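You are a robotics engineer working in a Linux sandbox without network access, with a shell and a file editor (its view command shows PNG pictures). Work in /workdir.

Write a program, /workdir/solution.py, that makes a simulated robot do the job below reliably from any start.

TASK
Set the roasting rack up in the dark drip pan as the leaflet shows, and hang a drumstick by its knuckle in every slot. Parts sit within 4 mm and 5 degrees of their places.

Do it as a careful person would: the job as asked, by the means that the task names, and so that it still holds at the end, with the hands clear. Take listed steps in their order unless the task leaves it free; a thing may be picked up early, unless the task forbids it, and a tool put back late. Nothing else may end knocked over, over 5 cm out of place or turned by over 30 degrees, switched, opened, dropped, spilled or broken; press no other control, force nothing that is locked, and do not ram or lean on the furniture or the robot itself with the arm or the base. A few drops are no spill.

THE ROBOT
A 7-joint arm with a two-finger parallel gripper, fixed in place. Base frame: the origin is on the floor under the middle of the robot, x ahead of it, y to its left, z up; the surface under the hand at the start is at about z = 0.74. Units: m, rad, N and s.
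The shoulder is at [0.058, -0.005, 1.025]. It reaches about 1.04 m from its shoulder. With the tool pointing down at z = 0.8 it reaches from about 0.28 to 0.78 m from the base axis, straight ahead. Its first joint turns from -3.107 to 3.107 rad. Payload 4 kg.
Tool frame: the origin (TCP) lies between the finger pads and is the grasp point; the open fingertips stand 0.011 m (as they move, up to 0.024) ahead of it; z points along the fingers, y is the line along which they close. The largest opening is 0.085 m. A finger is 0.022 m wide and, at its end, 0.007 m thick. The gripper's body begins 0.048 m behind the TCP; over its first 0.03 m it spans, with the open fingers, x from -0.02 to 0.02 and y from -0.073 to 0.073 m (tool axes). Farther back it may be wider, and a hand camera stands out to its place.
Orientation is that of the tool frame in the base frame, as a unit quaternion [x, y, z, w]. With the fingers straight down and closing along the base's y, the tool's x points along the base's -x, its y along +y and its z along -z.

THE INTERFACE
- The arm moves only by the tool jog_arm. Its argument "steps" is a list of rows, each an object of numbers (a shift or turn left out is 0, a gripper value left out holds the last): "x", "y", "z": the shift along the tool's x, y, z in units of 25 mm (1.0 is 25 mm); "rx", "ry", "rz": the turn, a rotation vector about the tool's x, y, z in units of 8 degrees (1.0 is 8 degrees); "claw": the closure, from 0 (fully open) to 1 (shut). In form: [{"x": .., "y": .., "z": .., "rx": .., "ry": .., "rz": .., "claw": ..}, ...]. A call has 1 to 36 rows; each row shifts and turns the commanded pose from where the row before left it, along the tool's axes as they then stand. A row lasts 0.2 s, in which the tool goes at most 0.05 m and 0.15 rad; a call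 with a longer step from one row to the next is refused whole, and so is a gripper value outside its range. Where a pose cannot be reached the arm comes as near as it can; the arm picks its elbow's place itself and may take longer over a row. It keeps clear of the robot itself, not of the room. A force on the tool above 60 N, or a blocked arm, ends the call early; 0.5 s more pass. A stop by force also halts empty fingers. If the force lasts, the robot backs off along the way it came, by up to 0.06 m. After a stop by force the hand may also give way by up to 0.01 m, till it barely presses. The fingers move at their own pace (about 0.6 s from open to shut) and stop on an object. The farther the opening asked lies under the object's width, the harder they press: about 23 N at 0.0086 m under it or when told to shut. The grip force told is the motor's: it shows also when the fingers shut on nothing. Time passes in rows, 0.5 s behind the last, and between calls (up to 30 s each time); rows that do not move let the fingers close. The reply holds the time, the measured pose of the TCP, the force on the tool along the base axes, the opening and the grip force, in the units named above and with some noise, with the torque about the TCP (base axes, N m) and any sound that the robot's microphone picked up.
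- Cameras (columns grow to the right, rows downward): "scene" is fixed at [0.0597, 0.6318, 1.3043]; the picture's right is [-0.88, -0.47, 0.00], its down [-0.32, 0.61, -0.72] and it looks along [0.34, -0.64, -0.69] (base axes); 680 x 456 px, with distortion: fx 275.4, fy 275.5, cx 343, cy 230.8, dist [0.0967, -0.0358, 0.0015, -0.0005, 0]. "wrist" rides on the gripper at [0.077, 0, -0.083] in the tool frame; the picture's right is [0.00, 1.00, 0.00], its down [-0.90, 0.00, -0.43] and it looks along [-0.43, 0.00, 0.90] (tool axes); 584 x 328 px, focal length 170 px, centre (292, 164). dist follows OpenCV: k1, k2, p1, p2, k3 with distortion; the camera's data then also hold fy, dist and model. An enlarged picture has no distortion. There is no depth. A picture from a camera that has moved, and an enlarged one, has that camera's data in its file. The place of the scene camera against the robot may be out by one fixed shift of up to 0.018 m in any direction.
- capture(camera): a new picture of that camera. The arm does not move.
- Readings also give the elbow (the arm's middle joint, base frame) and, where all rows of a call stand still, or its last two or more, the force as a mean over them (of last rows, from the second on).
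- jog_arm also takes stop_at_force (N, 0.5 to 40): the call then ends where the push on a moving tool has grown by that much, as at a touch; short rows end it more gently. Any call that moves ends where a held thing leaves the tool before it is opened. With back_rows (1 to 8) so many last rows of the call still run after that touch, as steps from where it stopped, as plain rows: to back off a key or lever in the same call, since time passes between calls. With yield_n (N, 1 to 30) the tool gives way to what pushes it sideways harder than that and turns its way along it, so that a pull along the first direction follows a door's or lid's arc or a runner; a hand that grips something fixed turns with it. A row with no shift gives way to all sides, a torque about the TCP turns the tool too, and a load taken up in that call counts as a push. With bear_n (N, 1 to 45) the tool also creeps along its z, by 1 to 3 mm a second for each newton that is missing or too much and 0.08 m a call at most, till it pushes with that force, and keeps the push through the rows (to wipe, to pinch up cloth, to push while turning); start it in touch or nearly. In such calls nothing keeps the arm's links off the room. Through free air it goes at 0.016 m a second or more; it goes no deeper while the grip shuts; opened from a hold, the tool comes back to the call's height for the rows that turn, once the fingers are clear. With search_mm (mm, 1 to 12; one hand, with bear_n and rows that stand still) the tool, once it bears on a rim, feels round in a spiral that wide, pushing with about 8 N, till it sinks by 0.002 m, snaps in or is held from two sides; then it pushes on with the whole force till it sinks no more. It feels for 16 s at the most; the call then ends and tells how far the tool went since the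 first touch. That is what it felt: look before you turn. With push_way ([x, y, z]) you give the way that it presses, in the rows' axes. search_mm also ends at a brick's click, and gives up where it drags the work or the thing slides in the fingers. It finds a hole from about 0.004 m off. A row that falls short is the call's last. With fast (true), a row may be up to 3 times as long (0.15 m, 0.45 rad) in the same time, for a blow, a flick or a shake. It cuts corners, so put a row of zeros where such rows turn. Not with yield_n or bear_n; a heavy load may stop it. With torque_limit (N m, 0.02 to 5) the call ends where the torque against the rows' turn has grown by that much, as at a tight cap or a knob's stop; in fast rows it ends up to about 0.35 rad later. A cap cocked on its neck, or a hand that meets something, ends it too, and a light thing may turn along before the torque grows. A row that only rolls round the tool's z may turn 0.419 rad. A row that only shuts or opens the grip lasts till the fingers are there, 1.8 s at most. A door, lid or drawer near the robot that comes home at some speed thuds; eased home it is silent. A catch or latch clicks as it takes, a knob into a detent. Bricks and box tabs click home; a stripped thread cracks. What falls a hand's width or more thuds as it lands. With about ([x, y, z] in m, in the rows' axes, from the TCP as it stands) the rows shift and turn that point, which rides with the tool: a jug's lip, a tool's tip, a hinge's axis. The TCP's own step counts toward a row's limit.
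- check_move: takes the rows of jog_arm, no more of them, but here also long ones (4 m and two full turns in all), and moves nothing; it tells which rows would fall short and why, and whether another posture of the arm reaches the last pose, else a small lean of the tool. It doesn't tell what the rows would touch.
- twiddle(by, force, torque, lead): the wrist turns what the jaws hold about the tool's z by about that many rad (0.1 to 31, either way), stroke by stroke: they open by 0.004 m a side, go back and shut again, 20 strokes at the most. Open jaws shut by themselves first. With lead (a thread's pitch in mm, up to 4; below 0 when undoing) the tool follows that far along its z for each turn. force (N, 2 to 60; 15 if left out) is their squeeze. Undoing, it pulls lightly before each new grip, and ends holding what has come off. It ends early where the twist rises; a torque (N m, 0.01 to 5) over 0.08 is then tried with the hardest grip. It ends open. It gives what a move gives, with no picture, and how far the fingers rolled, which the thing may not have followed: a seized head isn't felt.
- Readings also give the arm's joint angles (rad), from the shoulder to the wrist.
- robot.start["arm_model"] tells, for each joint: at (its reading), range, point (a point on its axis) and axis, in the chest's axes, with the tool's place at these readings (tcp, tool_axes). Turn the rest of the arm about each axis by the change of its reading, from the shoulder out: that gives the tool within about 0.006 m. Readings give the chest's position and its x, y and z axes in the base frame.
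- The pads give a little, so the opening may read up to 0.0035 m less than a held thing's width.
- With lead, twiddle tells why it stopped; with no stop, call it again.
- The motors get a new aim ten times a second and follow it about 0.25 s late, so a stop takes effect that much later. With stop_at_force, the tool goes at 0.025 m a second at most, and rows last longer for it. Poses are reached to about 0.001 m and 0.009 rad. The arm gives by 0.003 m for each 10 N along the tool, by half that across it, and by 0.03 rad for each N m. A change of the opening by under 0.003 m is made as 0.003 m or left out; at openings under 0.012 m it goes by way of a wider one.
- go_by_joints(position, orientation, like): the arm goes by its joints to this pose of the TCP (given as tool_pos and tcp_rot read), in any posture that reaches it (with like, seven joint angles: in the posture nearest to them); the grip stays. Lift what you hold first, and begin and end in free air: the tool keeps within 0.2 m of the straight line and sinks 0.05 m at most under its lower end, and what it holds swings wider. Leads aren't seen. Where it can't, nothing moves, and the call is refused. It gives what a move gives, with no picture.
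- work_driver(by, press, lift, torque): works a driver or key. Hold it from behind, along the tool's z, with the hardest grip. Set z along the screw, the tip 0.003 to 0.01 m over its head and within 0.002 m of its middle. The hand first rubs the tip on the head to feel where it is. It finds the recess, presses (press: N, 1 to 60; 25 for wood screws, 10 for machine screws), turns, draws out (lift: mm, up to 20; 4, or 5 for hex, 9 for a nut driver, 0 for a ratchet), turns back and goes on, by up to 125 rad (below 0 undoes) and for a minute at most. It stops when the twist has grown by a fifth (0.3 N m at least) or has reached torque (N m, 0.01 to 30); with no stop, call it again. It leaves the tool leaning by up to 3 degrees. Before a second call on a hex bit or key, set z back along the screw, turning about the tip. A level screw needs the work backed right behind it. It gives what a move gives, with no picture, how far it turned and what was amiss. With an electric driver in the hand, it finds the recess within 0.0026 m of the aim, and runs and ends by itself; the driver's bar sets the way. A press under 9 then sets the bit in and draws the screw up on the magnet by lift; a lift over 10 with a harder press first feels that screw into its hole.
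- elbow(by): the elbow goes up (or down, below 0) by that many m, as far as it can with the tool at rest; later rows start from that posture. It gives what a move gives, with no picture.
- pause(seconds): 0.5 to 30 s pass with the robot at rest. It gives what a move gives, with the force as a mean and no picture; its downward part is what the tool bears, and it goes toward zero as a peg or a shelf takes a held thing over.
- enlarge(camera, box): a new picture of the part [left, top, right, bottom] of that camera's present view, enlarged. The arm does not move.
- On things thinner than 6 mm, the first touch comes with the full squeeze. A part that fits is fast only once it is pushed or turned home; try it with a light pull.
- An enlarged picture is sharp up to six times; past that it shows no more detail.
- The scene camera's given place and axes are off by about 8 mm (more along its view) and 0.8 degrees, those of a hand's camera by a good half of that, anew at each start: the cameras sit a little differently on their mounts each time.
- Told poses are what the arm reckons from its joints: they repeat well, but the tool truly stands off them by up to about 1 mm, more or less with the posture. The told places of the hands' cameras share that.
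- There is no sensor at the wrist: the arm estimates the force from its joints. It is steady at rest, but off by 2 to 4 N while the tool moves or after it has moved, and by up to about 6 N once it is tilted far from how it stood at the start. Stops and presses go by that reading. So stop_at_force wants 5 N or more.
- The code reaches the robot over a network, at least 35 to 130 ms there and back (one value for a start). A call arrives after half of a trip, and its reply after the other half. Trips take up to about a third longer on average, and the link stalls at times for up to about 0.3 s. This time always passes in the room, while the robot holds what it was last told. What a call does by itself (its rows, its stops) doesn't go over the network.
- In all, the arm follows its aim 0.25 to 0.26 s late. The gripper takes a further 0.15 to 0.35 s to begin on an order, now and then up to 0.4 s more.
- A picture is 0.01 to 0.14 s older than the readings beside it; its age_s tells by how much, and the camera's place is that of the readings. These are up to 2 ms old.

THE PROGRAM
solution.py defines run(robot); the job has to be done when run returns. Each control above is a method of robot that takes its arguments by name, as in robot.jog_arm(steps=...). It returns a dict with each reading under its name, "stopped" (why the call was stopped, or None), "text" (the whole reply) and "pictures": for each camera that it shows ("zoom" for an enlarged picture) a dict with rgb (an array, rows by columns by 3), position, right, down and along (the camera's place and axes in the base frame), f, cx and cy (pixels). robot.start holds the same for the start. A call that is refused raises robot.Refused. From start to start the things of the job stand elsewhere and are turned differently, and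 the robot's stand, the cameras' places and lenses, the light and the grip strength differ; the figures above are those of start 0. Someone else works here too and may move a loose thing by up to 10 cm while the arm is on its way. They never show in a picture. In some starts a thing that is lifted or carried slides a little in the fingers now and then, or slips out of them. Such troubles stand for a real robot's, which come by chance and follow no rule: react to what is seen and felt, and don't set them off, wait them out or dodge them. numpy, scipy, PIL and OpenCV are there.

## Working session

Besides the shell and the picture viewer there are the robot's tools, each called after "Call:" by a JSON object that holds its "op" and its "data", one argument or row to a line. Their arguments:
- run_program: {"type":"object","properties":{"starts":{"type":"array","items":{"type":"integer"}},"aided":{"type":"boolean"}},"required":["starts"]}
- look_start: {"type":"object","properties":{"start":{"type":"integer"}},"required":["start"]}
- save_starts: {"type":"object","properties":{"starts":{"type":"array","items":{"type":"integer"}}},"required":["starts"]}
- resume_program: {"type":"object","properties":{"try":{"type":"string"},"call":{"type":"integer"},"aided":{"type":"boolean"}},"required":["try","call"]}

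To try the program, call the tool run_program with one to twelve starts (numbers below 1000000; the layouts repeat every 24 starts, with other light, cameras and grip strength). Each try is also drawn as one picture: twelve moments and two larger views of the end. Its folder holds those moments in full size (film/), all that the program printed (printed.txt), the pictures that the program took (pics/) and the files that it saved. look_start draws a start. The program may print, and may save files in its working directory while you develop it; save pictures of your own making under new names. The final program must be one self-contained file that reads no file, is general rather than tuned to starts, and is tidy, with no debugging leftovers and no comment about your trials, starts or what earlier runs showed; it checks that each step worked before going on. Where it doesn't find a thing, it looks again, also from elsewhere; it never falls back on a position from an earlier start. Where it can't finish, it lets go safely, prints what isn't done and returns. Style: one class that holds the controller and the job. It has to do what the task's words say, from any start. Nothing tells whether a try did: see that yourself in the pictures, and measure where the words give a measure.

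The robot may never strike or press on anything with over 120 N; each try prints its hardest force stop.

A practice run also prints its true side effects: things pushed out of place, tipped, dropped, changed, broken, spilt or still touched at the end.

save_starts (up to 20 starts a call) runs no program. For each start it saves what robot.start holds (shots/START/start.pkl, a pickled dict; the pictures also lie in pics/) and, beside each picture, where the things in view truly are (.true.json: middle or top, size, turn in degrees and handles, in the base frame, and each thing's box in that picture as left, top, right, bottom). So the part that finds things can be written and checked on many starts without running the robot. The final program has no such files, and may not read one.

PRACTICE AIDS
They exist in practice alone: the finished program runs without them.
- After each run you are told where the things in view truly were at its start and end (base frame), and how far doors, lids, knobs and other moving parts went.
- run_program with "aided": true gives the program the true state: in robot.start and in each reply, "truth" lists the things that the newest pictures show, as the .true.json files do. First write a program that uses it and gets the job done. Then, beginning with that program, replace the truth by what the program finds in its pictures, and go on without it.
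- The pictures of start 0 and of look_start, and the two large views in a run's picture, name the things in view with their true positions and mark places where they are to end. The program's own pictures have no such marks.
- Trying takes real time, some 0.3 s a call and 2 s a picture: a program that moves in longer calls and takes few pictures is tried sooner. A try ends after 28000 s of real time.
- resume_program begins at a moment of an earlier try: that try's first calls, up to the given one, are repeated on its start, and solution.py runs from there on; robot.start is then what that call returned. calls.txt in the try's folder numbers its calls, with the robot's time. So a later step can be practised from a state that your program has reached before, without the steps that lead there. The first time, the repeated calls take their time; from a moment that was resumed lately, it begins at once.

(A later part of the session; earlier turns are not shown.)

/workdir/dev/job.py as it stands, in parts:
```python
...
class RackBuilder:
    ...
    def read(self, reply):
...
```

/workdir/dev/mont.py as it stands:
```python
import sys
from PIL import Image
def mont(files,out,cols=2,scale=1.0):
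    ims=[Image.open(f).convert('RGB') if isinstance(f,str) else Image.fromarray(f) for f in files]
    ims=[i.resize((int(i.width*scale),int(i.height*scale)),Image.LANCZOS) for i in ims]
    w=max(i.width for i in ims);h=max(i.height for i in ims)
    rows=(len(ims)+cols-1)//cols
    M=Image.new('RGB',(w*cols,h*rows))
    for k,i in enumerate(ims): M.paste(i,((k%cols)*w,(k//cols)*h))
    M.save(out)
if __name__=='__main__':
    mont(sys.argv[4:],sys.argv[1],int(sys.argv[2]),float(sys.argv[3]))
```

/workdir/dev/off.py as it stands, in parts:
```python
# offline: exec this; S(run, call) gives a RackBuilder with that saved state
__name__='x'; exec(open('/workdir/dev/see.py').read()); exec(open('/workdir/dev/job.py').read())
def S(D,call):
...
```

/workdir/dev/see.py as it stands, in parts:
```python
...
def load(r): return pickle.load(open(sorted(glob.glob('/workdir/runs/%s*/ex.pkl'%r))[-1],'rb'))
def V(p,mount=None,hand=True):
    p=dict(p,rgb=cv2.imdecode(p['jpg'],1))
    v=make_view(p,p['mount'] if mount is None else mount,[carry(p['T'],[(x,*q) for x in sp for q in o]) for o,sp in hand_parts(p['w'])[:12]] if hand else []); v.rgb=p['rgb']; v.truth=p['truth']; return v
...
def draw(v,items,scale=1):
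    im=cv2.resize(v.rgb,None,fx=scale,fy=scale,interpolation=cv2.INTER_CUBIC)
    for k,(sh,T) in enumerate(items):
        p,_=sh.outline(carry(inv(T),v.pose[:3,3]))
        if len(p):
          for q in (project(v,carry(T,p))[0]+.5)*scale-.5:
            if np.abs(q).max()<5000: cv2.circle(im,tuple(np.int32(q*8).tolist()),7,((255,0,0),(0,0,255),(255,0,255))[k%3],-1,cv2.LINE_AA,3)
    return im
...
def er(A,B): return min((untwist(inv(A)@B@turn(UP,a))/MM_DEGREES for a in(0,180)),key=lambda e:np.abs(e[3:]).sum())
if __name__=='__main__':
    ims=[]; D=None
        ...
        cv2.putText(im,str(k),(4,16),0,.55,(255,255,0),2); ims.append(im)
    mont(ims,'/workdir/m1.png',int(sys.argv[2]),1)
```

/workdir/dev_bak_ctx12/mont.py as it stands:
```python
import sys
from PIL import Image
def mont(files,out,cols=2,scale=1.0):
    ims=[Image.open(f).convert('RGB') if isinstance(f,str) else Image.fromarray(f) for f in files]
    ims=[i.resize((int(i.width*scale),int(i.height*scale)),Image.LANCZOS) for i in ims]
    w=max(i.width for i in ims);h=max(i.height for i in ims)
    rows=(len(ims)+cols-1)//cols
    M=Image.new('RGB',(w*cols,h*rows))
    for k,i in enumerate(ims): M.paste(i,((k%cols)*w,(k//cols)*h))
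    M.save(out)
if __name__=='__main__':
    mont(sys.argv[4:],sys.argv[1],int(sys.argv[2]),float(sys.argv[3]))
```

Call:
{"op": "run_program", "data": {
  "starts": [16,150,151,152,153,154,155,168,169,170],
  "aided": true
}}

```text
start 16: the program ran to its end; ended at 197 s after 106 calls; force stops 0; side effects: none; picture: runs/052_start16/film.png
truly, at the start (base frame, m): dark drip pan middle [0.512, 0.31, 0.767], turned -44.0 degrees; steel leg frame middle [0.755, 0.058, 0.824], turned -44.0 degrees; steel leg frame middle [0.811, 0.115, 0.824], turned -44.0 degrees; slotted steel plate middle [0.205, 0.598, 0.764], turned 100.0 degrees; chicken drumstick middle [0.296, 0.365, 0.77], turned 49.0 degrees; chicken drumstick middle [0.35, 0.414, 0.77], turned 46.0 degrees; chicken drumstick middle [0.399, 0.466, 0.77], turned 41.0 degrees; chicken drumstick middle [0.457, 0.521, 0.77], turned 45.0 degrees; chicken drumstick middle [0.577, 0.095, 0.77], turned -139.0 degrees; chicken drumstick middle [0.62, 0.15, 0.77], turned -133.0 degrees; chicken drumstick middle [0.68, 0.202, 0.77], turned -135.0 degrees; chicken drumstick middle [0.728, 0.253, 0.77], turned -130.0 degrees; green cutting board middle [0.512, 0.31, 0.746], turned -44.0 degrees
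truly, at the end (base frame, m): dark drip pan middle [0.512, 0.31, 0.767], turned -44.0 degrees; steel leg frame middle [0.427, 0.222, 0.822], turned -44.0 degrees; steel leg frame middle [0.597, 0.397, 0.822], turned -44.0 degrees; slotted steel plate middle [0.513, 0.311, 0.89], turned 136.0 degrees; chicken drumstick middle [0.296, 0.365, 0.77], turned 49.0 degrees; chicken drumstick middle [0.35, 0.414, 0.77], turned 46.0 degrees; chicken drumstick middle [0.399, 0.466, 0.77], turned 41.0 degrees; chicken drumstick middle [0.457, 0.521, 0.77], turned 45.0 degrees; chicken drumstick middle [0.577, 0.095, 0.77], turned -139.0 degrees; chicken drumstick middle [0.62, 0.15, 0.77], turned -133.0 degrees; chicken drumstick middle [0.68, 0.202, 0.77], turned -135.0 degrees; chicken drumstick middle [0.728, 0.253, 0.77], turned -130.0 degrees; green cutting board middle [0.512, 0.31, 0.746], turned -44.0 degrees; frame stand middle [0.784, 0.088, 0.767], turned -44.0 degrees
plate: it slipped out of the fingers | OK

start 150: the program ran to its end; ended at 1005 s after 307 calls; force stops 0; side effects: dr leg1 is still touched; picture: runs/052_start150/film.png
truly, at the start (base frame, m): dark drip pan middle [0.423, 0.335, 0.767], turned -46.0 degrees; steel leg frame middle [0.659, 0.076, 0.824], turned -46.0 degrees; steel leg frame middle [0.717, 0.132, 0.824], turned -46.0 degrees; slotted steel plate middle [0.178, 0.584, 0.764], turned -46.0 degrees; chicken drumstick middle [0.208, 0.396, 0.77], turned 47.0 degrees; chicken drumstick middle [0.264, 0.443, 0.77], turned 45.0 degrees; chicken drumstick middle [0.314, 0.493, 0.77], turned 40.0 degrees; chicken drumstick middle [0.373, 0.547, 0.77], turned 44.0 degrees; chicken drumstick middle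 [0.482, 0.118, 0.77], turned -140.0 degrees; chicken drumstick middle [0.526, 0.172, 0.77], turned -134.0 degrees; chicken drumstick middle [0.588, 0.222, 0.77], turned -136.0 degrees; chicken drumstick middle [0.637, 0.273, 0.77], turned -132.0 degrees; green cutting board middle [0.423, 0.335, 0.746], turned -46.0 degrees; frame stand middle [0.689, 0.106, 0.767], turned -46.0 degrees; drumstick rack leaflet middle [0.644, 0.552, 0.873], turned -54.0 degrees
truly, at the end (base frame, m): dark drip pan middle [0.423, 0.335, 0.767], turned -46.0 degrees; steel leg frame middle [0.51, 0.42, 0.822], turned -46.0 degrees; steel leg frame middle [0.398, 0.422, 1.048], turned 85.0 degrees; slotted steel plate middle [0.178, 0.584, 0.764], turned -46.0 degrees; chicken drumstick middle [0.208, 0.396, 0.77], turned 47.0 degrees; chicken drumstick middle [0.264, 0.443, 0.77], turned 45.0 degrees; chicken drumstick middle [0.314, 0.493, 0.77], turned 40.0 degrees; chicken drumstick middle [0.373, 0.547, 0.77], turned 44.0 degrees; chicken drumstick middle [0.482, 0.118, 0.77], turned -140.0 degrees; chicken drumstick middle [0.526, 0.172, 0.77], turned -134.0 degrees; chicken drumstick middle [0.587, 0.221, 0.77], turned -134.0 degrees; chicken drumstick middle [0.633, 0.276, 0.77], turned -131.0 degrees; green cutting board middle [0.423, 0.335, 0.746], turned -46.0 degrees; drumstick rack leaflet middle [0.644, 0.552, 0.873], turned -54.0 degrees
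far: (drop) | near: (drop) | near: no frame is in reach | near: no frame is in reach | near: no frame is in reach | near: no frame is in reach | FAILED

start 151: the program ran to its end; ended at 579 s after 277 calls; force stops 0; side effects: none; picture: runs/052_start151/film.png
truly, at the start (base frame, m): dark drip pan middle [0.551, 0.304, 0.767], turned -46.0 degrees; steel leg frame middle [0.788, 0.046, 0.824], turned -46.0 degrees; steel leg frame middle [0.845, 0.102, 0.824], turned -46.0 degrees; slotted steel plate middle [0.219, 0.561, 0.764], turned -138.0 degrees; chicken drumstick middle [0.336, 0.365, 0.77], turned 48.0 degrees; chicken drumstick middle [0.392, 0.412, 0.77], turned 45.0 degrees; chicken drumstick middle [0.442, 0.463, 0.77], turned 40.0 degrees; chicken drumstick middle [0.501, 0.516, 0.77], turned 44.0 degrees; chicken drumstick middle [0.611, 0.088, 0.77], turned -140.0 degrees; chicken drumstick middle [0.655, 0.142, 0.77], turned -134.0 degrees; chicken drumstick middle [0.716, 0.192, 0.77], turned -136.0 degrees; chicken drumstick middle [0.766, 0.242, 0.77], turned -132.0 degrees; green cutting board middle [0.551, 0.304, 0.746], turned -46.0 degrees
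truly, at the end (base frame, m): dark drip pan middle [0.553, 0.305, 0.767], turned -45.0 degrees; steel leg frame middle [0.64, 0.391, 0.822], turned -45.0 degrees; steel leg frame middle [0.466, 0.219, 0.822], turned -45.0 degrees; slotted steel plate middle [0.473, 0.385, 0.765], turned -47.0 degrees; chicken drumstick middle [0.336, 0.365, 0.77], turned 48.0 degrees; chicken drumstick middle [0.392, 0.412, 0.77], turned 45.0 degrees; chicken drumstick middle [0.442, 0.463, 0.77], turned 40.0 degrees; chicken drumstick middle [0.501, 0.516, 0.77], turned 44.0 degrees; chicken drumstick middle [0.611, 0.088, 0.77], turned -140.0 degrees; chicken drumstick middle [0.655, 0.142, 0.77], turned -134.0 degrees; chicken drumstick middle [0.713, 0.193, 0.77], turned -138.0 degrees; chicken drumstick middle [0.775, 0.253, 0.77], turned -135.0 degrees; green cutting board middle [0.551, 0.304, 0.746], turned -46.0 degrees; drumstick rack leaflet middle [0.761, 0.54, 0.873], turned -55.0 degrees
far: (drop) | far: it lay badly and has been laid down anew | near: (drop) | near: it slipped out of the fingers | plate: (drop) | plate: the fingers didn't close on it | plate: the fingers didn't close on it | plate: the fingers didn't close on it | plate: the fingers didn't close on it | FAILED

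start 152: the program ran to its end; ended at 797 s after 350 calls; force stops 0; side effects: none; picture: runs/052_start152/film.png
truly, at the start (base frame, m): dark drip pan middle [0.447, 0.31, 0.767], turned -46.0 degrees; steel leg frame middle [0.682, 0.05, 0.824], turned -46.0 degrees; steel leg frame middle [0.739, 0.106, 0.824], turned -46.0 degrees; slotted steel plate middle [0.205, 0.562, 0.764], turned -46.0 degrees; chicken drumstick middle [0.233, 0.373, 0.77], turned 47.0 degrees; chicken drumstick middle [0.289, 0.42, 0.77], turned 44.0 degrees; chicken drumstick middle [0.34, 0.47, 0.77], turned 39.0 degrees; chicken drumstick middle [0.4, 0.523, 0.77], turned 43.0 degrees; chicken drumstick middle [0.505, 0.094, 0.77], turned -141.0 degrees; chicken drumstick middle [0.55, 0.147, 0.77], turned -135.0 degrees; chicken drumstick middle [0.611, 0.196, 0.77], turned -137.0 degrees; chicken drumstick middle [0.661, 0.247, 0.77], turned -132.0 degrees
truly, at the end (base frame, m): dark drip pan middle [0.447, 0.31, 0.767], turned -46.0 degrees; steel leg frame middle [0.298, 0.417, 0.77], turned 49.0 degrees; steel leg frame middle [0.6, 0.179, 0.772], turned 110.0 degrees; slotted steel plate middle [0.205, 0.562, 0.764], turned -46.0 degrees; chicken drumstick middle [0.233, 0.373, 0.77], turned 47.0 degrees; chicken drumstick middle [0.289, 0.42, 0.77], turned 44.0 degrees; chicken drumstick middle [0.34, 0.47, 0.77], turned 40.0 degrees; chicken drumstick middle [0.4, 0.523, 0.77], turned 43.0 degrees; chicken drumstick middle [0.505, 0.093, 0.77], turned -141.0 degrees; chicken drumstick middle [0.527, 0.136, 0.77], turned -139.0 degrees; chicken drumstick middle [0.621, 0.204, 0.77], turned -137.0 degrees; chicken drumstick middle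 [0.661, 0.247, 0.77], turned -132.0 degrees; green cutting board middle [0.447, 0.31, 0.746], turned -46.0 degrees; drumstick rack leaflet middle [0.619, 0.624, 0.873], turned -33.0 degrees
far: (drop) | far: it slipped out of the fingers | far: something is in the fingers' way | far: it slipped out of the fingers | far: the pan or a frame in it isn't in sight | FAILED

start 153: the program ran to its end; ended at 531 s after 233 calls; force stops 0; side effects: none; picture: runs/052_start153/film.png
truly, at the start (base frame, m): dark drip pan middle [0.553, 0.233, 0.767], turned -45.0 degrees; steel leg frame middle [0.791, -0.024, 0.824], turned -45.0 degrees; steel leg frame middle [0.848, 0.033, 0.824], turned -45.0 degrees; slotted steel plate middle [0.234, 0.484, 0.764], turned 106.0 degrees; chicken drumstick middle [0.337, 0.293, 0.77], turned 48.0 degrees; chicken drumstick middle [0.393, 0.34, 0.77], turned 45.0 degrees; chicken drumstick middle [0.442, 0.391, 0.77], turned 40.0 degrees; chicken drumstick middle [0.501, 0.445, 0.77], turned 44.0 degrees; chicken drumstick middle [0.613, 0.017, 0.77], turned -140.0 degrees; chicken drumstick middle [0.657, 0.072, 0.77], turned -134.0 degrees; chicken drumstick middle [0.718, 0.122, 0.77], turned -136.0 degrees; chicken drumstick middle [0.768, 0.173, 0.77], turned -131.0 degrees; green cutting board middle [0.553, 0.233, 0.746], turned -45.0 degrees; drumstick rack leaflet middle [0.711, 0.543, 0.873], turned -47.0 degrees
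truly, at the end (base frame, m): dark drip pan middle [0.555, 0.237, 0.767], turned -45.0 degrees; steel leg frame middle [0.468, 0.151, 0.822], turned 135.0 degrees; steel leg frame middle [0.641, 0.323, 0.822], turned -45.0 degrees; slotted steel plate middle [0.555, 0.238, 0.89], turned 135.0 degrees; chicken drumstick middle [0.337, 0.293, 0.77], turned 48.0 degrees; chicken drumstick middle [0.393, 0.34, 0.77], turned 45.0 degrees; chicken drumstick middle [0.442, 0.391, 0.77], turned 40.0 degrees; chicken drumstick middle [0.501, 0.445, 0.77], turned 44.0 degrees; chicken drumstick middle [0.613, 0.017, 0.77], turned -140.0 degrees; chicken drumstick middle [0.657, 0.072, 0.77], turned -134.0 degrees; chicken drumstick middle [0.706, 0.111, 0.77], turned -137.0 degrees; chicken drumstick middle [0.768, 0.173, 0.77], turned -131.0 degrees; green cutting board middle [0.553, 0.233, 0.746], turned -45.0 degrees; frame stand middle [0.821, 0.006, 0.767], turned -45.0 degrees
far: (drop) | far: it lay badly and has been laid down anew | near: (drop) | plate: (drop) | OK

start 154: the program ran to its end; ended at 830 s after 258 calls; force stops 0; side effects: none; picture: runs/052_start154/film.png
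truly, at the start (base frame, m): dark drip pan middle [0.545, 0.216, 0.767], turned -44.0 degrees; steel leg frame middle [0.789, -0.035, 0.824], turned -44.0 degrees; steel leg frame middle [0.845, 0.023, 0.824], turned -44.0 degrees; slotted steel plate middle [0.231, 0.513, 0.764], turned -23.0 degrees; chicken drumstick middle [0.328, 0.27, 0.77], turned 49.0 degrees; chicken drumstick middle [0.383, 0.319, 0.77], turned 46.0 degrees; chicken drumstick middle [0.431, 0.371, 0.77], turned 42.0 degrees; chicken drumstick middle [0.489, 0.426, 0.77], turned 45.0 degrees; chicken drumstick middle [0.611, 0.001, 0.77], turned -138.0 degrees; chicken drumstick middle [0.653, 0.057, 0.77], turned -132.0 degrees; chicken drumstick middle [0.713, 0.108, 0.77], turned -135.0 degrees; chicken drumstick middle [0.761, 0.16, 0.77], turned -130.0 degrees; green cutting board middle [0.545, 0.216, 0.746], turned -44.0 degrees
truly, at the end (base frame, m): dark drip pan middle [0.545, 0.216, 0.767], turned -44.0 degrees; steel leg frame middle [0.631, 0.305, 0.823], turned -44.0 degrees; steel leg frame middle [0.787, 0.283, 0.783], turned -164.0 degrees; slotted steel plate middle [0.231, 0.513, 0.764], turned -23.0 degrees; chicken drumstick middle [0.328, 0.27, 0.77], turned 49.0 degrees; chicken drumstick middle [0.383, 0.319, 0.77], turned 46.0 degrees; chicken drumstick middle [0.431, 0.371, 0.77], turned 42.0 degrees; chicken drumstick middle [0.489, 0.426, 0.77], turned 45.0 degrees; chicken drumstick middle [0.611, 0.001, 0.77], turned -138.0 degrees; chicken drumstick middle [0.653, 0.057, 0.77], turned -132.0 degrees; chicken drumstick middle [0.713, 0.108, 0.77], turned -135.0 degrees; chicken drumstick middle [0.761, 0.16, 0.77], turned -130.0 degrees; green cutting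 board middle [0.545, 0.216, 0.746], turned -44.0 degrees; drumstick rack leaflet middle [0.792, 0.468, 0.873], turned -51.0 degrees
far: (drop) | near: no frame is in reach | near: no frame is in reach | near: no frame is in reach | near: no frame is in reach | near: no frame is in reach | FAILED

start 155: the program ran to its end; ended at 593 s after 248 calls; force stops 0; side effects: none; picture: runs/052_start155/film.png
truly, at the start (base frame, m): dark drip pan middle [0.535, 0.353, 0.767], turned -45.0 degrees; steel leg frame middle [0.773, 0.096, 0.824], turned -45.0 degrees; steel leg frame middle [0.83, 0.152, 0.824], turned -45.0 degrees; slotted steel plate middle [0.246, 0.668, 0.764], turned -71.0 degrees; chicken drumstick middle [0.32, 0.412, 0.77], turned 48.0 degrees; chicken drumstick middle [0.375, 0.46, 0.77], turned 45.0 degrees; chicken drumstick middle [0.425, 0.511, 0.77], turned 40.0 degrees; chicken drumstick middle [0.484, 0.564, 0.77], turned 44.0 degrees; chicken drumstick middle [0.596, 0.136, 0.77], turned -140.0 degrees; chicken drumstick middle [0.639, 0.191, 0.77], turned -134.0 degrees; chicken drumstick middle [0.7, 0.241, 0.77], turned -136.0 degrees; chicken drumstick middle [0.75, 0.292, 0.77], turned -131.0 degrees
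truly, at the end (base frame, m): dark drip pan middle [0.533, 0.354, 0.767], turned -45.0 degrees; steel leg frame middle [0.447, 0.268, 0.822], turned -45.0 degrees; steel leg frame middle [0.62, 0.441, 0.822], turned -45.0 degrees; slotted steel plate middle [0.534, 0.355, 0.89], turned -45.0 degrees; chicken drumstick middle [0.32, 0.412, 0.77], turned 48.0 degrees; chicken drumstick middle [0.375, 0.46, 0.77], turned 45.0 degrees; chicken drumstick middle [0.425, 0.511, 0.77], turned 40.0 degrees; chicken drumstick middle [0.484, 0.564, 0.77], turned 44.0 degrees; chicken drumstick middle [0.596, 0.136, 0.77], turned -140.0 degrees; chicken drumstick middle [0.639, 0.191, 0.77], turned -134.0 degrees; chicken drumstick middle [0.7, 0.241, 0.77], turned -136.0 degrees; chicken drumstick middle [0.75, 0.292, 0.77], turned -131.0 degrees; green cutting board middle [0.535, 0.353, 0.746], turned -45.0 degrees; frame stand middle [0.802, 0.125, 0.767], turned -45.0 degrees; drumstick rack leaflet middle [0.805, 0.476, 0.873], turned -44.0 degrees
far: (drop) | near: (drop) | plate: (drop) | OK

start 168: the program ran to its end; ended at 765 s after 336 calls; force stops 0; side effects: none; picture: runs/052_start168/film.png
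truly, at the start (base frame, m): dark drip pan middle [0.513, 0.179, 0.767], turned -45.0 degrees; steel leg frame middle [0.751, -0.078, 0.824], turned -45.0 degrees; steel leg frame middle [0.808, -0.022, 0.824], turned -45.0 degrees; slotted steel plate middle [0.221, 0.439, 0.764], turned -60.0 degrees; chicken drumstick middle [0.298, 0.239, 0.77], turned 48.0 degrees; chicken drumstick middle [0.354, 0.287, 0.77], turned 45.0 degrees; chicken drumstick middle [0.403, 0.337, 0.77], turned 40.0 degrees; chicken drumstick middle [0.463, 0.391, 0.77], turned 44.0 degrees; chicken drumstick middle [0.573, -0.037, 0.77], turned -140.0 degrees; chicken drumstick middle [0.617, 0.017, 0.77], turned -134.0 degrees; chicken drumstick middle [0.678, 0.067, 0.77], turned -136.0 degrees; chicken drumstick middle [0.728, 0.118, 0.77], turned -131.0 degrees; green cutting board middle [0.513, 0.179, 0.746], turned -45.0 degrees; drumstick rack leaflet middle [0.725, 0.387, 0.873], turned -42.0 degrees
truly, at the end (base frame, m): dark drip pan middle [0.537, 0.205, 0.767], turned -45.0 degrees; steel leg frame middle [0.45, 0.119, 0.822], turned -45.0 degrees; steel leg frame middle [0.624, 0.291, 0.822], turned 134.0 degrees; slotted steel plate middle [0.537, 0.205, 0.89], turned -46.0 degrees; chicken drumstick middle [0.298, 0.239, 0.77], turned 48.0 degrees; chicken drumstick middle [0.354, 0.287, 0.77], turned 45.0 degrees; chicken drumstick middle [0.404, 0.337, 0.77], turned 40.0 degrees; chicken drumstick middle [0.463, 0.392, 0.77], turned 45.0 degrees; chicken drumstick middle [0.569, -0.037, 0.77], turned -143.0 degrees; chicken drumstick middle [0.603, 0.025, 0.77], turned -138.0 degrees; chicken drumstick middle [0.686, 0.075, 0.77], turned -136.0 degrees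; chicken drumstick middle [0.727, 0.117, 0.77], turned -129.0 degrees; green cutting board middle [0.513, 0.179, 0.746], turned -45.0 degrees; frame stand middle [0.78, -0.049, 0.767], turned -45.0 degrees; drumstick rack leaflet middle [0.725, 0.387, 0.873], turned -42.0 degrees
far: (drop) | far: the frame isn't where it was | far: it lay badly and has been laid down anew | far: the pan or a frame in it isn't in sight | near: (drop) | plate: (drop) | OK

start 169: the program ran to its end; ended at 727 s after 324 calls; force stops 0; side effects: none; picture: runs/052_start169/film.png
truly, at the start (base frame, m): dark drip pan middle [0.494, 0.274, 0.767], turned -43.0 degrees; steel leg frame middle [0.742, 0.027, 0.824], turned -43.0 degrees; steel leg frame middle [0.797, 0.085, 0.824], turned -43.0 degrees; slotted steel plate middle [0.208, 0.582, 0.764], turned -106.0 degrees; chicken drumstick middle [0.277, 0.325, 0.77], turned 50.0 degrees; chicken drumstick middle [0.33, 0.375, 0.77], turned 47.0 degrees; chicken drumstick middle [0.378, 0.428, 0.77], turned 43.0 degrees; chicken drumstick middle [0.435, 0.484, 0.77], turned 46.0 degrees; chicken drumstick middle [0.563, 0.06, 0.77], turned -137.0 degrees; chicken drumstick middle [0.605, 0.117, 0.77], turned -131.0 degrees; chicken drumstick middle [0.664, 0.169, 0.77], turned -134.0 degrees; chicken drumstick middle [0.711, 0.222, 0.77], turned -129.0 degrees; green cutting board middle [0.494, 0.274, 0.746], turned -43.0 degrees
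truly, at the end (base frame, m): dark drip pan middle [0.496, 0.275, 0.767], turned -43.0 degrees; steel leg frame middle [0.413, 0.186, 0.822], turned -43.0 degrees; steel leg frame middle [0.579, 0.362, 0.823], turned 137.0 degrees; slotted steel plate middle [0.497, 0.274, 0.891], turned -43.0 degrees; chicken drumstick middle [0.267, 0.325, 0.77], turned 52.0 degrees; chicken drumstick middle [0.325, 0.382, 0.77], turned 41.0 degrees; chicken drumstick middle [0.378, 0.428, 0.77], turned 43.0 degrees; chicken drumstick middle [0.435, 0.484, 0.77], turned 46.0 degrees; chicken drumstick middle [0.563, 0.06, 0.77], turned -138.0 degrees; chicken drumstick middle [0.604, 0.117, 0.77], turned -133.0 degrees; chicken drumstick middle [0.668, 0.173, 0.77], turned -143.0 degrees; chicken drumstick middle [0.711, 0.222, 0.77], turned -129.0 degrees; green cutting board middle [0.494, 0.274, 0.746], turned -43.0 degrees; frame stand middle [0.77, 0.057, 0.767], turned -43.0 degrees
far: (drop) | far: it lay badly and has been laid down anew | far: it slipped out of the fingers | far: it slipped out of the fingers | near: (drop) | plate: (drop) | OK

start 170: the program ran to its end; ended at 790 s after 255 calls; force stops 0; side effects: none; picture: runs/052_start170/film.png
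truly, at the start (base frame, m): dark drip pan middle [0.558, 0.204, 0.767], turned -47.0 degrees; steel leg frame middle [0.79, -0.058, 0.824], turned -47.0 degrees; steel leg frame middle [0.849, -0.003, 0.824], turned -47.0 degrees; slotted steel plate middle [0.277, 0.532, 0.764], turned 25.0 degrees; chicken drumstick middle [0.345, 0.269, 0.77], turned 46.0 degrees; chicken drumstick middle [0.401, 0.315, 0.77], turned 44.0 degrees; chicken drumstick middle [0.452, 0.365, 0.77], turned 39.0 degrees; chicken drumstick middle [0.512, 0.417, 0.77], turned 43.0 degrees; chicken drumstick middle [0.614, -0.013, 0.77], turned -141.0 degrees; chicken drumstick middle [0.659, 0.04, 0.77], turned -135.0 degrees; chicken drumstick middle [0.721, 0.089, 0.77], turned -137.0 degrees; chicken drumstick middle [0.772, 0.138, 0.77], turned -133.0 degrees; green cutting board middle [0.558, 0.204, 0.746], turned -47.0 degrees
truly, at the end (base frame, m): dark drip pan middle [0.559, 0.204, 0.767], turned -47.0 degrees; steel leg frame middle [0.647, 0.288, 0.822], turned -47.0 degrees; steel leg frame middle [0.79, 0.056, 0.82], turned 133.0 degrees; slotted steel plate middle [0.277, 0.532, 0.764], turned 25.0 degrees; chicken drumstick middle [0.345, 0.269, 0.77], turned 46.0 degrees; chicken drumstick middle [0.401, 0.315, 0.77], turned 44.0 degrees; chicken drumstick middle [0.452, 0.365, 0.77], turned 39.0 degrees; chicken drumstick middle [0.512, 0.417, 0.77], turned 43.0 degrees; chicken drumstick middle [0.614, -0.013, 0.77], turned -141.0 degrees; chicken drumstick middle [0.659, 0.04, 0.77], turned -135.0 degrees; chicken drumstick middle [0.721, 0.089, 0.77], turned -137.0 degrees; chicken drumstick middle [0.772, 0.138, 0.77], turned -133.0 degrees; frame stand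 middle [0.821, -0.029, 0.767], turned -47.0 degrees; green cutting board middle [0.558, 0.204, 0.746], turned -47.0 degrees
far: (drop) | near: no frame is in reach | near: no frame is in reach | near: no frame is in reach | near: no frame is in reach | near: the fingers didn't close on it | FAILED
```

```bash
cd /workdir; for n in 150 154 170; do echo == $n; grep -vE "^    (fit .* (RIM|LEAFLET|FRAME_END|FRAME_FEET)|sticks|touch)" runs/052_start$n/log.txt | sed -n 8,75p | cut -c1-150; done
```

```text
== 150
    fit 10 STAND spot_stand 0.87 [ 0.2 -0.2  0.8  0.   0.   0.4] 
    fit 10 FRAME fit_frame 0.67 [-1.   2.  -0.3  2.   0.   0.4] 
    fit 10 FRAME fit_frame 0.70 [ 0.1  2.  -0.3  1.7  0.   0.3] 
    took w 6.8 F 38.5
seat_frame [1.0] t=58 call=25
DROP frame 0 [ 82.3  36.2 167.4]
PRINT Trouble with far: (drop)
recover [] t=66 call=31
    fit 12 FRAME fit_frame 0.25 [-140.2   84.9    0.7    2.2    0.     0.6] 
    fit 12 FRAME fit_frame 0.29 [-137.8 -159.2    0.7    1.9    0.     0.6] 
set_frame [1.0] t=78 call=36
pick_frame [1.0] t=78 call=36
    fit 13 STAND spot_stand 0.92 [ 0.4 -0.1  0.7  0.   0.   0.5] 
    fit 13 FRAME fit_frame 0.29 [-1.4 81.4 -0.3 -1.  -0.   0.5] 
    fit 13 FRAME fit_frame 0.77 [-0.7  1.6 -0.3  2.   0.   0.5] 
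    fit 14 STAND spot_stand 0.84 [ 0.2 -0.6  0.5  0.   0.   0.4] 
    fit 14 FRAME fit_frame 0.16 [-1.5 81.2 -0.3  1.6  0.   0.4] 
    fit 14 FRAME fit_frame 0.79 [-0.8  0.9 -0.3  1.9  0.   0.4] 
    fit 15 STAND spot_stand 0.85 [ 0.7 -0.1  0.7  0.   0.   0.6] 
    fit 15 FRAME fit_frame 0.18 [-1.2 81.7 -0.3  2.1  0.   0.6] 
    fit 15 FRAME fit_frame 0.84 [-0.3  1.4 -0.3  1.9  0.   0.6] 
    fit 16 STAND spot_stand 0.81 [ 0.4 -1.1  0.8  0.   0.   0.2] 
    fit 16 FRAME fit_frame 0.28 [-1.3 80.4 -0.3 -2.6 -0.   0.3] 
    fit 16 FRAME fit_frame 0.86 [-0.8  0.8 -0.3  1.4  0.   0.2] 
    fit 17 BARE_FRAME find_fallen_frame 0.56 [-99.5 -75.6  58.2 104.9   1.2  -1.1] 
    fit 18 BARE_FRAME find_fallen_frame 0.60 [-58.2 225.   10.4 -51.3  80.2 -63.8] 
    fit 19 BARE_FRAME find_fallen_frame 0.61 [ 66.1 -43.1   8.1 -66.8 -69.5  69.3] 
    fit 20 BARE_FRAME find_fallen_frame 0.64 [-182.8    0.7  -10.6  -80.    15.8   15.8] 
    fit 21 BARE_FRAME find_fallen_frame 0.53 [-72.6 -77.2  24.5  80.4  -8.7  21.3] 
    fit 22 BARE_FRAME find_fallen_frame 0.49 [-34.1  70.  -11.8  45.7  64.3  54.7] 
    fit 23 BARE_FRAME find_fallen_frame 0.68 [-96.7 -97.7  -9.2  84.7 -10.7  16.3] 
    fit 27 BARE_FRAME find_fallen_frame 0.41 [-96.6 -97.   -6.9  90.2   0.8   0.3] 
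    fit 27 BARE_FRAME find_fallen_frame 0.38 [-96.4 -97.   -8.5  89.5   0.9   0. ] 
    fit 27 BARE_FRAME find_fallen_frame 0.36 [-96.3 -97.1 -10.3  88.5   0.8   0.1] 
    fit 28 BARE_FRAME find_fallen_frame 0.59 [-33.5  54.2 -13.1  54.8  56.4  76. ] 
    fit 29 BARE_FRAME find_fallen_frame 0.56 [ 45.2  42.8 -15.5  55.3 -59.  -75. ] 
    fit 30 BARE_FRAME find_fallen_frame 0.66 [ -84.1 -307.9  -13.1  -78.9   -7.7   -1.8] 
    fit 31 BARE_FRAME find_fallen_frame 0.55 [-112.4  -97.1   24.1   99.6   -7.1   16.3] 
    fit 32 BARE_FRAME find_fallen_frame 0.64 [ 27.5 -39.1  21.3  56.8 -56.7 -76.3] 
    hold 0 [350. -11.   5.]
    fit 33 STAND spot_stand 0.92 [ 0.6 -0.2  0.5  0.   0.   0.4] 
    fit 33 FRAME fit_frame 0.14 [-1.3 81.6 -0.3  0.   0.   0.5] 
    fit 33 FRAME fit_frame 0.72 [-0.8  1.9 -0.3  1.8  0.   0.5] 
    took w 6.8 F 38.5
seat_frame [1.0] t=255 call=83
    fit 36 FRAME fit_frame 0.93 [-0.5 -0.8  0.7 -0.2 -0.   0.6] 
    fit 36 FRAME fit_frame 0.32 [ 130.2 -182.8   48.7    1.9    1.1   59.6] 
set_frame [-1.0] t=273 call=96
pick_frame [-1.0] t=273 call=96
    fit 37 STAND spot_stand 0.94 [ 0.4 -0.6  0.7  0.   0.   0.4] 
    fit 37 FRAME fit_frame 0.28 [142.6 215.8  49.7  -0.8  -0.5  59.4] 
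    fit 37 FRAME fit_frame 0.29 [211.3 175.2  49.7   2.5   1.4  59.4] 
    fit 38 STAND spot_stand 0.87 [ 0.5 -0.7  0.2  0.   0.   0.4] 
    fit 38 FRAME fit_frame 0.17 [143.  215.7  49.7   0.4   0.2  59.4] 
    fit 38 FRAME fit_frame 0.33 [211.6 175.   49.7   2.1   1.2  59.5] 
    fit 39 STAND spot_stand 0.87 [ 1.2 -0.2  0.7  0.   0.   0.6] 
    fit 39 FRAME fit_frame 0.16 [142.6 216.4  49.7   1.8   1.   59.6] 
    fit 39 FRAME fit_frame 0.24 [211.9 176.   49.7  -1.2  -0.7  59.6] 
    fit 40 STAND spot_stand 0.84 [ 0.5 -0.5  0.7  0.   0.   0.3] 
    fit 40 FRAME fit_frame 0.27 [142.9 215.7  49.7  -2.2  -1.2  59.4] 
    fit 40 FRAME fit_frame 0.44 [211.4 174.9  49.7  -3.1  -1.7  59.3] 
    fit 41 BARE_FRAME find_fallen_frame 0.94 [ 33.6 -73.9  22.1 -79.9  45.2 -44.8] 
    fit 45 BARE_FRAME find_fallen_frame 0.69 [ 35.7 -73.7   9.8 -75.   41.  -49.4] 
    fit 45 BARE_FRAME find_fallen_frame 0.67 [ 35.8 -73.8   9.5 -74.6  41.2 -49.2] 
    fit 45 BARE_FRAME find_fallen_frame 0.66 [ 35.7 -73.8   9.9 -74.9  41.2 -49.3] 
    hold 34 [35. 48. 13.]
    fit 46 BARE_FRAME pick_frame 0.66 [ 34.3 -73.7  11.3 -75.9  42.1 -48.3] 
    took w 24.5 F 38.7
== 154
    fit 10 STAND spot_stand 0.89 [-0.7  0.1 -0.3  0.   0.   0.3] 
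    fit 10 FRAME fit_frame 0.69 [-0.9  1.5 -0.5  2.   0.   0.3] 
    fit 10 FRAME fit_frame 0.80 [-0.5  1.7 -0.5  1.6  0.   0.2] 
    took w 6.8 F 29.9
seat_frame [1.0] t=55 call=25
DROP frame 3 [ -2.1 113.6 180.2]
PRINT Trouble with far: (drop)
recover [] t=68 call=34
    MOVED steel leg frame [0.787, 0.283, 0.783] -164.0 121
    fit 13 FRAME fit_frame 0.19 [145.7 -64.7  39.5  -1.5   0.9 -59.8] 
    fit 13 FRAME fit_frame 0.34 [356.6  58.   39.5   2.5  -1.4 -60. ] 
set_frame [1.0] t=80 call=39
pick_frame [1.0] t=80 call=39
    fit 14 STAND spot_stand 0.80 [-0.9  1.1  0.5  0.   0.   0.4] 
    fit 14 FRAME fit_frame 0.33 [-1.1 82.6 -0.5 -0.7 -0.   0.4] 
    fit 14 FRAME fit_frame 0.72 [-0.7  2.7 -0.5  2.1  0.   0.5] 
    fit 15 STAND spot_stand 0.79 [-0.4  0.4  0.5  0.   0.   0.3] 
    fit 15 FRAME fit_frame 0.23 [-0.6 82.1 -0.5 -1.6 -0.   0.3] 
    fit 15 FRAME fit_frame 0.83 [-0.4  2.1 -0.5  2.1  0.   0.3] 
    fit 16 STAND spot_stand 0.85 [-0.5  0.7  0.5  0.   0.   0.5] 
    fit 16 FRAME fit_frame 0.18 [-1.  82.6 -0.5  1.9  0.   0.5] 
    fit 16 FRAME fit_frame 0.83 [-0.   2.1 -0.5  1.8  0.   0.5] 
    fit 17 STAND spot_stand 0.78 [-0.6  2.1  0.1  0.   0.   0.7] 
    fit 17 FRAME fit_frame 0.34 [-1.  83.7 -0.5 -1.1 -0.   0.7] 
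    fit 17 FRAME fit_frame 0.72 [-0.1  3.8 -0.5  2.1  0.   0.7] 
    fit 18 BARE_FRAME find_fallen_frame 0.64 [239.9 -59.   28.6  58.8 -53.3 -33.6] 
    fit 19 BARE_FRAME find_fallen_frame 0.64 [197.4  14.7  28.6  77.4 -26.8 -65.2] 
    fit 20 BARE_FRAME find_fallen_frame 0.49 [-146.7    6.7    9.   -54.6  -77.2   63.5] 
    fit 21 BARE_FRAME find_fallen_frame 0.64 [238.9 -55.9  61.7  83.3 -34.3 -60.4] 
    fit 22 BARE_FRAME find_fallen_frame 0.45 [-196.3    8.   -14.5   56.7   54.    61. ] 
    fit 23 BARE_FRAME find_fallen_frame 0.54 [-137.7    2.9  -23.2  -42.8  -44.8   79.3] 
    fit 24 BARE_FRAME find_fallen_frame 0.58 [ 41.8  58.  -13.5  61.5 -54.8 -75.6] 
    fit 25 BARE_FRAME find_fallen_frame 0.57 [535.8 -90.1  81.  -98.8 -34.4  -0.8] 
    fit 26 BARE_FRAME find_fallen_frame 0.63 [ 301.1   -8.7   84.8 -100.9   55.9  -47.5] 
    fit 27 BARE_FRAME find_fallen_frame 0.63 [285.2  44.3  76.  -79.3  47.1 -46.8] 
    fit 28 BARE_FRAME find_fallen_frame 0.54 [200.9  10.1  32.1  69.7 -36.1 -53.9] 
    hold 0 [351.  -9.   5.]
    fit 29 STAND spot_stand 0.94 [-0.9  0.4 -0.2  0.   0.   0.4] 
    fit 29 FRAME fit_frame 0.10 [-1.2 82.1 -0.5  0.5  0.   0.4] 
    fit 29 FRAME fit_frame 0.65 [-0.5  2.4 -0.5  2.2  0.   0.4] 
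    took w 6.8 F 30.4
seat_frame [1.0] t=210 call=76
    fit 32 FRAME fit_frame 0.89 [-1.3 -2.1 -0.5 -1.5 -0.   0.2] 
    fit 32 FRAME fit_frame 0.33 [  -0.6 -245.5   -0.5   -2.7   -0.     0. ] 
set_frame [-1.0] t=229 call=89
pick_frame [-1.0] t=229 call=89
    fit 33 STAND spot_stand 0.83 [-1.   0.7  1.2  0.   0.   0.3] 
    fit 33 FRAME fit_frame 0.32 [ 14.8 264.   40.5   0.6  -0.3 -59.6] 
    fit 33 FRAME fit_frame 0.32 [ 84.3 304.5  40.5   1.9  -1.1 -59.6] 
    fit 34 STAND spot_stand 0.82 [-0.9  0.4  0.6  0.   0.   0.1] 
    fit 34 FRAME fit_frame 0.23 [ 15.2 264.4  40.5   1.6  -0.9 -59.9] 
    fit 34 FRAME fit_frame 0.30 [ 84.4 304.6  40.5   1.9  -1.1 -59.9] 
    fit 35 STAND spot_stand 0.86 [-0.3  0.3  0.1  0.   0.   0.5] 
    fit 35 FRAME fit_frame 0.19 [ 15.  264.4  40.5  -1.8   1.  -59.5] 
    fit 35 FRAME fit_frame 0.13 [ 84.  305.3  40.5   1.3  -0.7 -59.4] 
    fit 36 STAND spot_stand 0.78 [-1.1  0.8  1.2  0.   0.   0.4] 
    fit 36 FRAME fit_frame 0.34 [ 15.  263.9  40.5   1.4  -0.8 -59.7] 
    fit 36 FRAME fit_frame 0.33 [ 83.9 304.3  40.5   0.6  -0.3 -59.6] 
    fit 37 BARE_FRAME find_fallen_frame 0.51 [-64.4 -14.8  75.8  90.8   3.4  33.7] 
    fit 38 BARE_FRAME find_fallen_frame 0.58 [ -34.3 -168.3   27.    98.6    0.    -2. ] 
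    fit 39 BARE_FRAME find_fallen_frame 0.53 [ 19.2 298.5  57.7  77.4  21.7  25.1] 
    fit 40 BARE_FRAME find_fallen_frame 0.69 [-43.9 -85.1 -15.2 -87.4  16.5  16.7] 
    fit 44 BARE_FRAME find_fallen_frame 0.35 [-43.8 -85.7  -2.3 -92.8   0.9   1.6] 
    fit 44 BARE_FRAME find_fallen_frame 0.35 [-43.7 -85.7  -3.1 -92.4  -0.8  -0.3] 
    fit 44 BARE_FRAME find_fallen_frame 0.34 [-43.7 -85.3   2.  -95.   -0.6  -0.2] 
    fit 45 BARE_FRAME find_fallen_frame 0.58 [ 75.  261.   25.3 -79.4 -21.7  24.1] 
    fit 46 BARE_FRAME find_fallen_frame 0.54 [ 176.1 -106.6   -9.3   39.1   68.1   63.3] 
    fit 47 BARE_FRAME find_fallen_frame 0.53 [ 13.3 315.7  37.6  77.4  25.2  24.7] 
== 170
    fit 10 STAND spot_stand 0.83 [-0.2 -0.3 -0.4  0.   0.   0.5] 
    fit 10 FRAME fit_frame 0.64 [-0.9  1.8 -0.5  2.1  0.   0.5] 
    fit 10 FRAME fit_frame 0.77 [-0.1  2.2 -0.5  1.7  0.   0.5] 
    took w 6.8 F 38.7
seat_frame [1.0] t=56 call=25
DROP frame 4 [-21.9  67.1 175.1]
PRINT Trouble with far: (drop)
recover [] t=69 call=34
    fit 13 FRAME fit_frame 0.21 [267.8 -54.2   2.5  -0.4  -0.    0.6] 
    fit 13 FRAME fit_frame 0.21 [266.  189.9   2.4  -2.5  -0.    0.5] 
set_frame [1.0] t=81 call=39
pick_frame [1.0] t=81 call=39
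    fit 14 STAND spot_stand 0.75 [-0.2  0.3 -0.1  0.   0.   0.7] 
    fit 14 FRAME fit_frame 0.29 [-82.5  -5.3   3.5   0.5   0.    0.7] 
    fit 14 FRAME fit_frame 0.72 [ 0.2  2.8 -0.5  2.   0.   0.7] 
    fit 15 STAND spot_stand 0.78 [-0.3  0.4  0.4  0.   0.   0.3] 
    fit 15 FRAME fit_frame 0.21 [-0.5 82.8 -0.6 -2.6 -0.   0.3] 
    fit 15 FRAME fit_frame 0.85 [-0.4  2.8 -0.5  2.   0.   0.3] 
    fit 16 STAND spot_stand 0.81 [-0.6 -0.3  0.2  0.   0.   0.8] 
    fit 16 FRAME fit_frame 0.27 [-1.2 82.1 -0.5  0.9  0.   0.7] 
    fit 16 FRAME fit_frame 0.86 [-0.3  2.1 -0.6  1.8  0.   0.7] 
    fit 17 STAND spot_stand 0.74 [-0.2  0.6 -0.1  0.   0.   0.9] 
    fit 17 FRAME fit_frame 0.49 [-82.5  -5.4   3.5  -3.1  -0.    0.9] 
    fit 17 FRAME fit_frame 0.68 [ 0.3  2.9 -0.6  1.9  0.   0.8] 
    fit 18 BARE_FRAME find_fallen_frame 0.62 [222.   28.8 -11.1  87.4   1.   -1.1] 
    fit 19 BARE_FRAME find_fallen_frame 0.65 [227.5  32.3   6.3  90.2   0.2   0.2] 
    fit 20 BARE_FRAME find_fallen_frame 0.57 [ 86.8  39.4  25.9 -71.8 -71.6  62.6] 
    fit 21 BARE_FRAME find_fallen_frame 0.64 [238.3  29.3  25.6  80.3  16.6 -13.2] 
    fit 22 BARE_FRAME find_fallen_frame 0.53 [218.5 130.1 -23.2 -64.  -14.3 -16.7] 
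    fit 23 BARE_FRAME find_fallen_frame 0.53 [ 245.4   34.2   50.5 -100.5   -2.8   -8. ] 
    fit 24 BARE_FRAME find_fallen_frame 0.55 [ 78.2  43.2  20.  -76.  -76.1  63.3] 
    fit 25 BARE_FRAME find_fallen_frame 0.60 [423.9 338.8  46.3 104.7 -25.4  14.1] 
    fit 26 BARE_FRAME find_fallen_frame 0.64 [ 298.5  108.3   46.2 -109.8   -1.1   -5.2] 
    fit 27 BARE_FRAME find_fallen_frame 0.64 [233.9 120.5  37.9 -88.7  -8.7 -11.7] 
    fit 28 BARE_FRAME find_fallen_frame 0.61 [232.1  33.3  11.9  88.    3.5  -4.2] 
    hold 0 [350. -10.   5.]
    fit 29 STAND spot_stand 0.87 [-0.8  0.1 -0.9  0.   0.   0.6] 
    fit 29 FRAME fit_frame 0.16 [-82.   -4.8   3.5   0.2   0.    0.6] 
    fit 29 FRAME fit_frame 0.61 [-0.6  2.9 -0.5  2.   0.   0.6] 
    took w 6.8 F 38.8
seat_frame [1.0] t=214 call=76
    fit 32 FRAME fit_frame 0.91 [-0.8  0.2  0.5 -0.1 -0.   0.6] 
    fit 32 FRAME fit_frame 0.22 [   0.8 -243.4    0.5   -0.5   -0.     0.5] 
set_frame [-1.0] t=233 call=89
pick_frame [-1.0] t=233 call=89
    fit 33 STAND spot_stand 0.81 [-0.8  0.2  0.8  0.   0.   0.6] 
    fit 33 FRAME fit_frame 0.29 [-82.3  -5.1   3.5   0.6   0.    0.5] 
    fit 33 FRAME fit_frame 0.25 [-82.9  75.    3.5   0.2   0.    0.5] 
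    fit 34 STAND spot_stand 0.81 [-0.4  0.2  0.6  0.   0.   0.3] 
    fit 34 FRAME fit_frame 0.22 [-82.8  -4.9   3.5   2.6   0.    0.3] 
    fit 34 FRAME fit_frame 0.31 [-82.9  75.1   3.5  -0.8  -0.    0.3] 
    fit 35 STAND spot_stand 0.82 [-0.7 -0.3  0.1  0.   0.   0.7] 
    fit 35 FRAME fit_frame 0.25 [-82.1  -4.5   3.5  -1.6  -0.    0.8] 
    fit 35 FRAME fit_frame 0.20 [-83.1  75.6   3.5  -0.1  -0.    0.7] 
    fit 36 STAND spot_stand 0.75 [-0.5  0.2  0.7  0.   0.   0.5] 
    fit 36 FRAME fit_frame 0.43 [-82.3  -4.8   3.5   1.7   0.    0.5] 
    fit 36 FRAME fit_frame 0.33 [-83.2  75.1   3.5   0.8   0.    0.5] 
    fit 37 BARE_FRAME find_fallen_frame 0.59 [112.3 179.2  54.9  83.  -62.  -61.6] 
    fit 38 BARE_FRAME find_fallen_frame 0.55 [   3.9 -395.     1.7  -89.6   -1.1    1.2] 
    fit 39 BARE_FRAME find_fallen_frame 0.59 [-114.7   43.9   49.6   69.7   80.    64. ] 
    fit 40 BARE_FRAME find_fallen_frame 0.66 [-43.3 -83.7 -13.5 -87.5  14.6  14.6] 
    fit 41 BARE_FRAME find_fallen_frame 0.63 [-46.4  12.5   5.3 -66.7 -68.1  69.5] 
    fit 42 BARE_FRAME find_fallen_frame 0.58 [ 93.1  45.7  -5.6 -45.8 -68.5  63.8] 
    fit 43 BARE_FRAME find_fallen_frame 0.54 [ 78.4  43.8  19.7 -75.8 -76.   63.7] 
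    fit 44 BARE_FRAME find_fallen_frame 0.60 [-156.6 -392.5   44.3 -105.6   24.1   13.5] 
    fit 45 BARE_FRAME find_fallen_frame 0.62 [ -43.4 -175.7    0.6   83.    -3.1    9.8] 
    fit 46 BARE_FRAME find_fallen_frame 0.60 [  29.9 -175.9   24.8   86.2   -0.6    1.5] 
    fit 47 BARE_FRAME find_fallen_frame 0.61 [-107.6   51.8  -31.   -43.4   43.6  -81.7] 
```

```bash
cd /workdir; cat > /tmp/u.py <<'E'
exec(open('/workdir/dev/see.py').read().split("if __name__")[0])
from mont import mont
ims=[]
for n in (150,154,170,151,152):
    D=load('052_start%d'%n); ks=[k for k,p in enumerate(D['pics']) if p['who']=='views']
    for k in (len(D['pics'])-2,len(D['pics'])-1):
        im=draw(V(D['pics'][k]),[(globals()[nm],T) for j,nm,T,s in D['fits'][-12:] if j==k and s>.3][-1:],.72); cv2.putText(im,'%d:%d'%(n,k),(4,16),0,.55,(255,255,0),2); ims.append(im)
mont(ims,'/workdir/m1.png',3,1)
E
python /tmp/u.py
```

```text
(no output)
```

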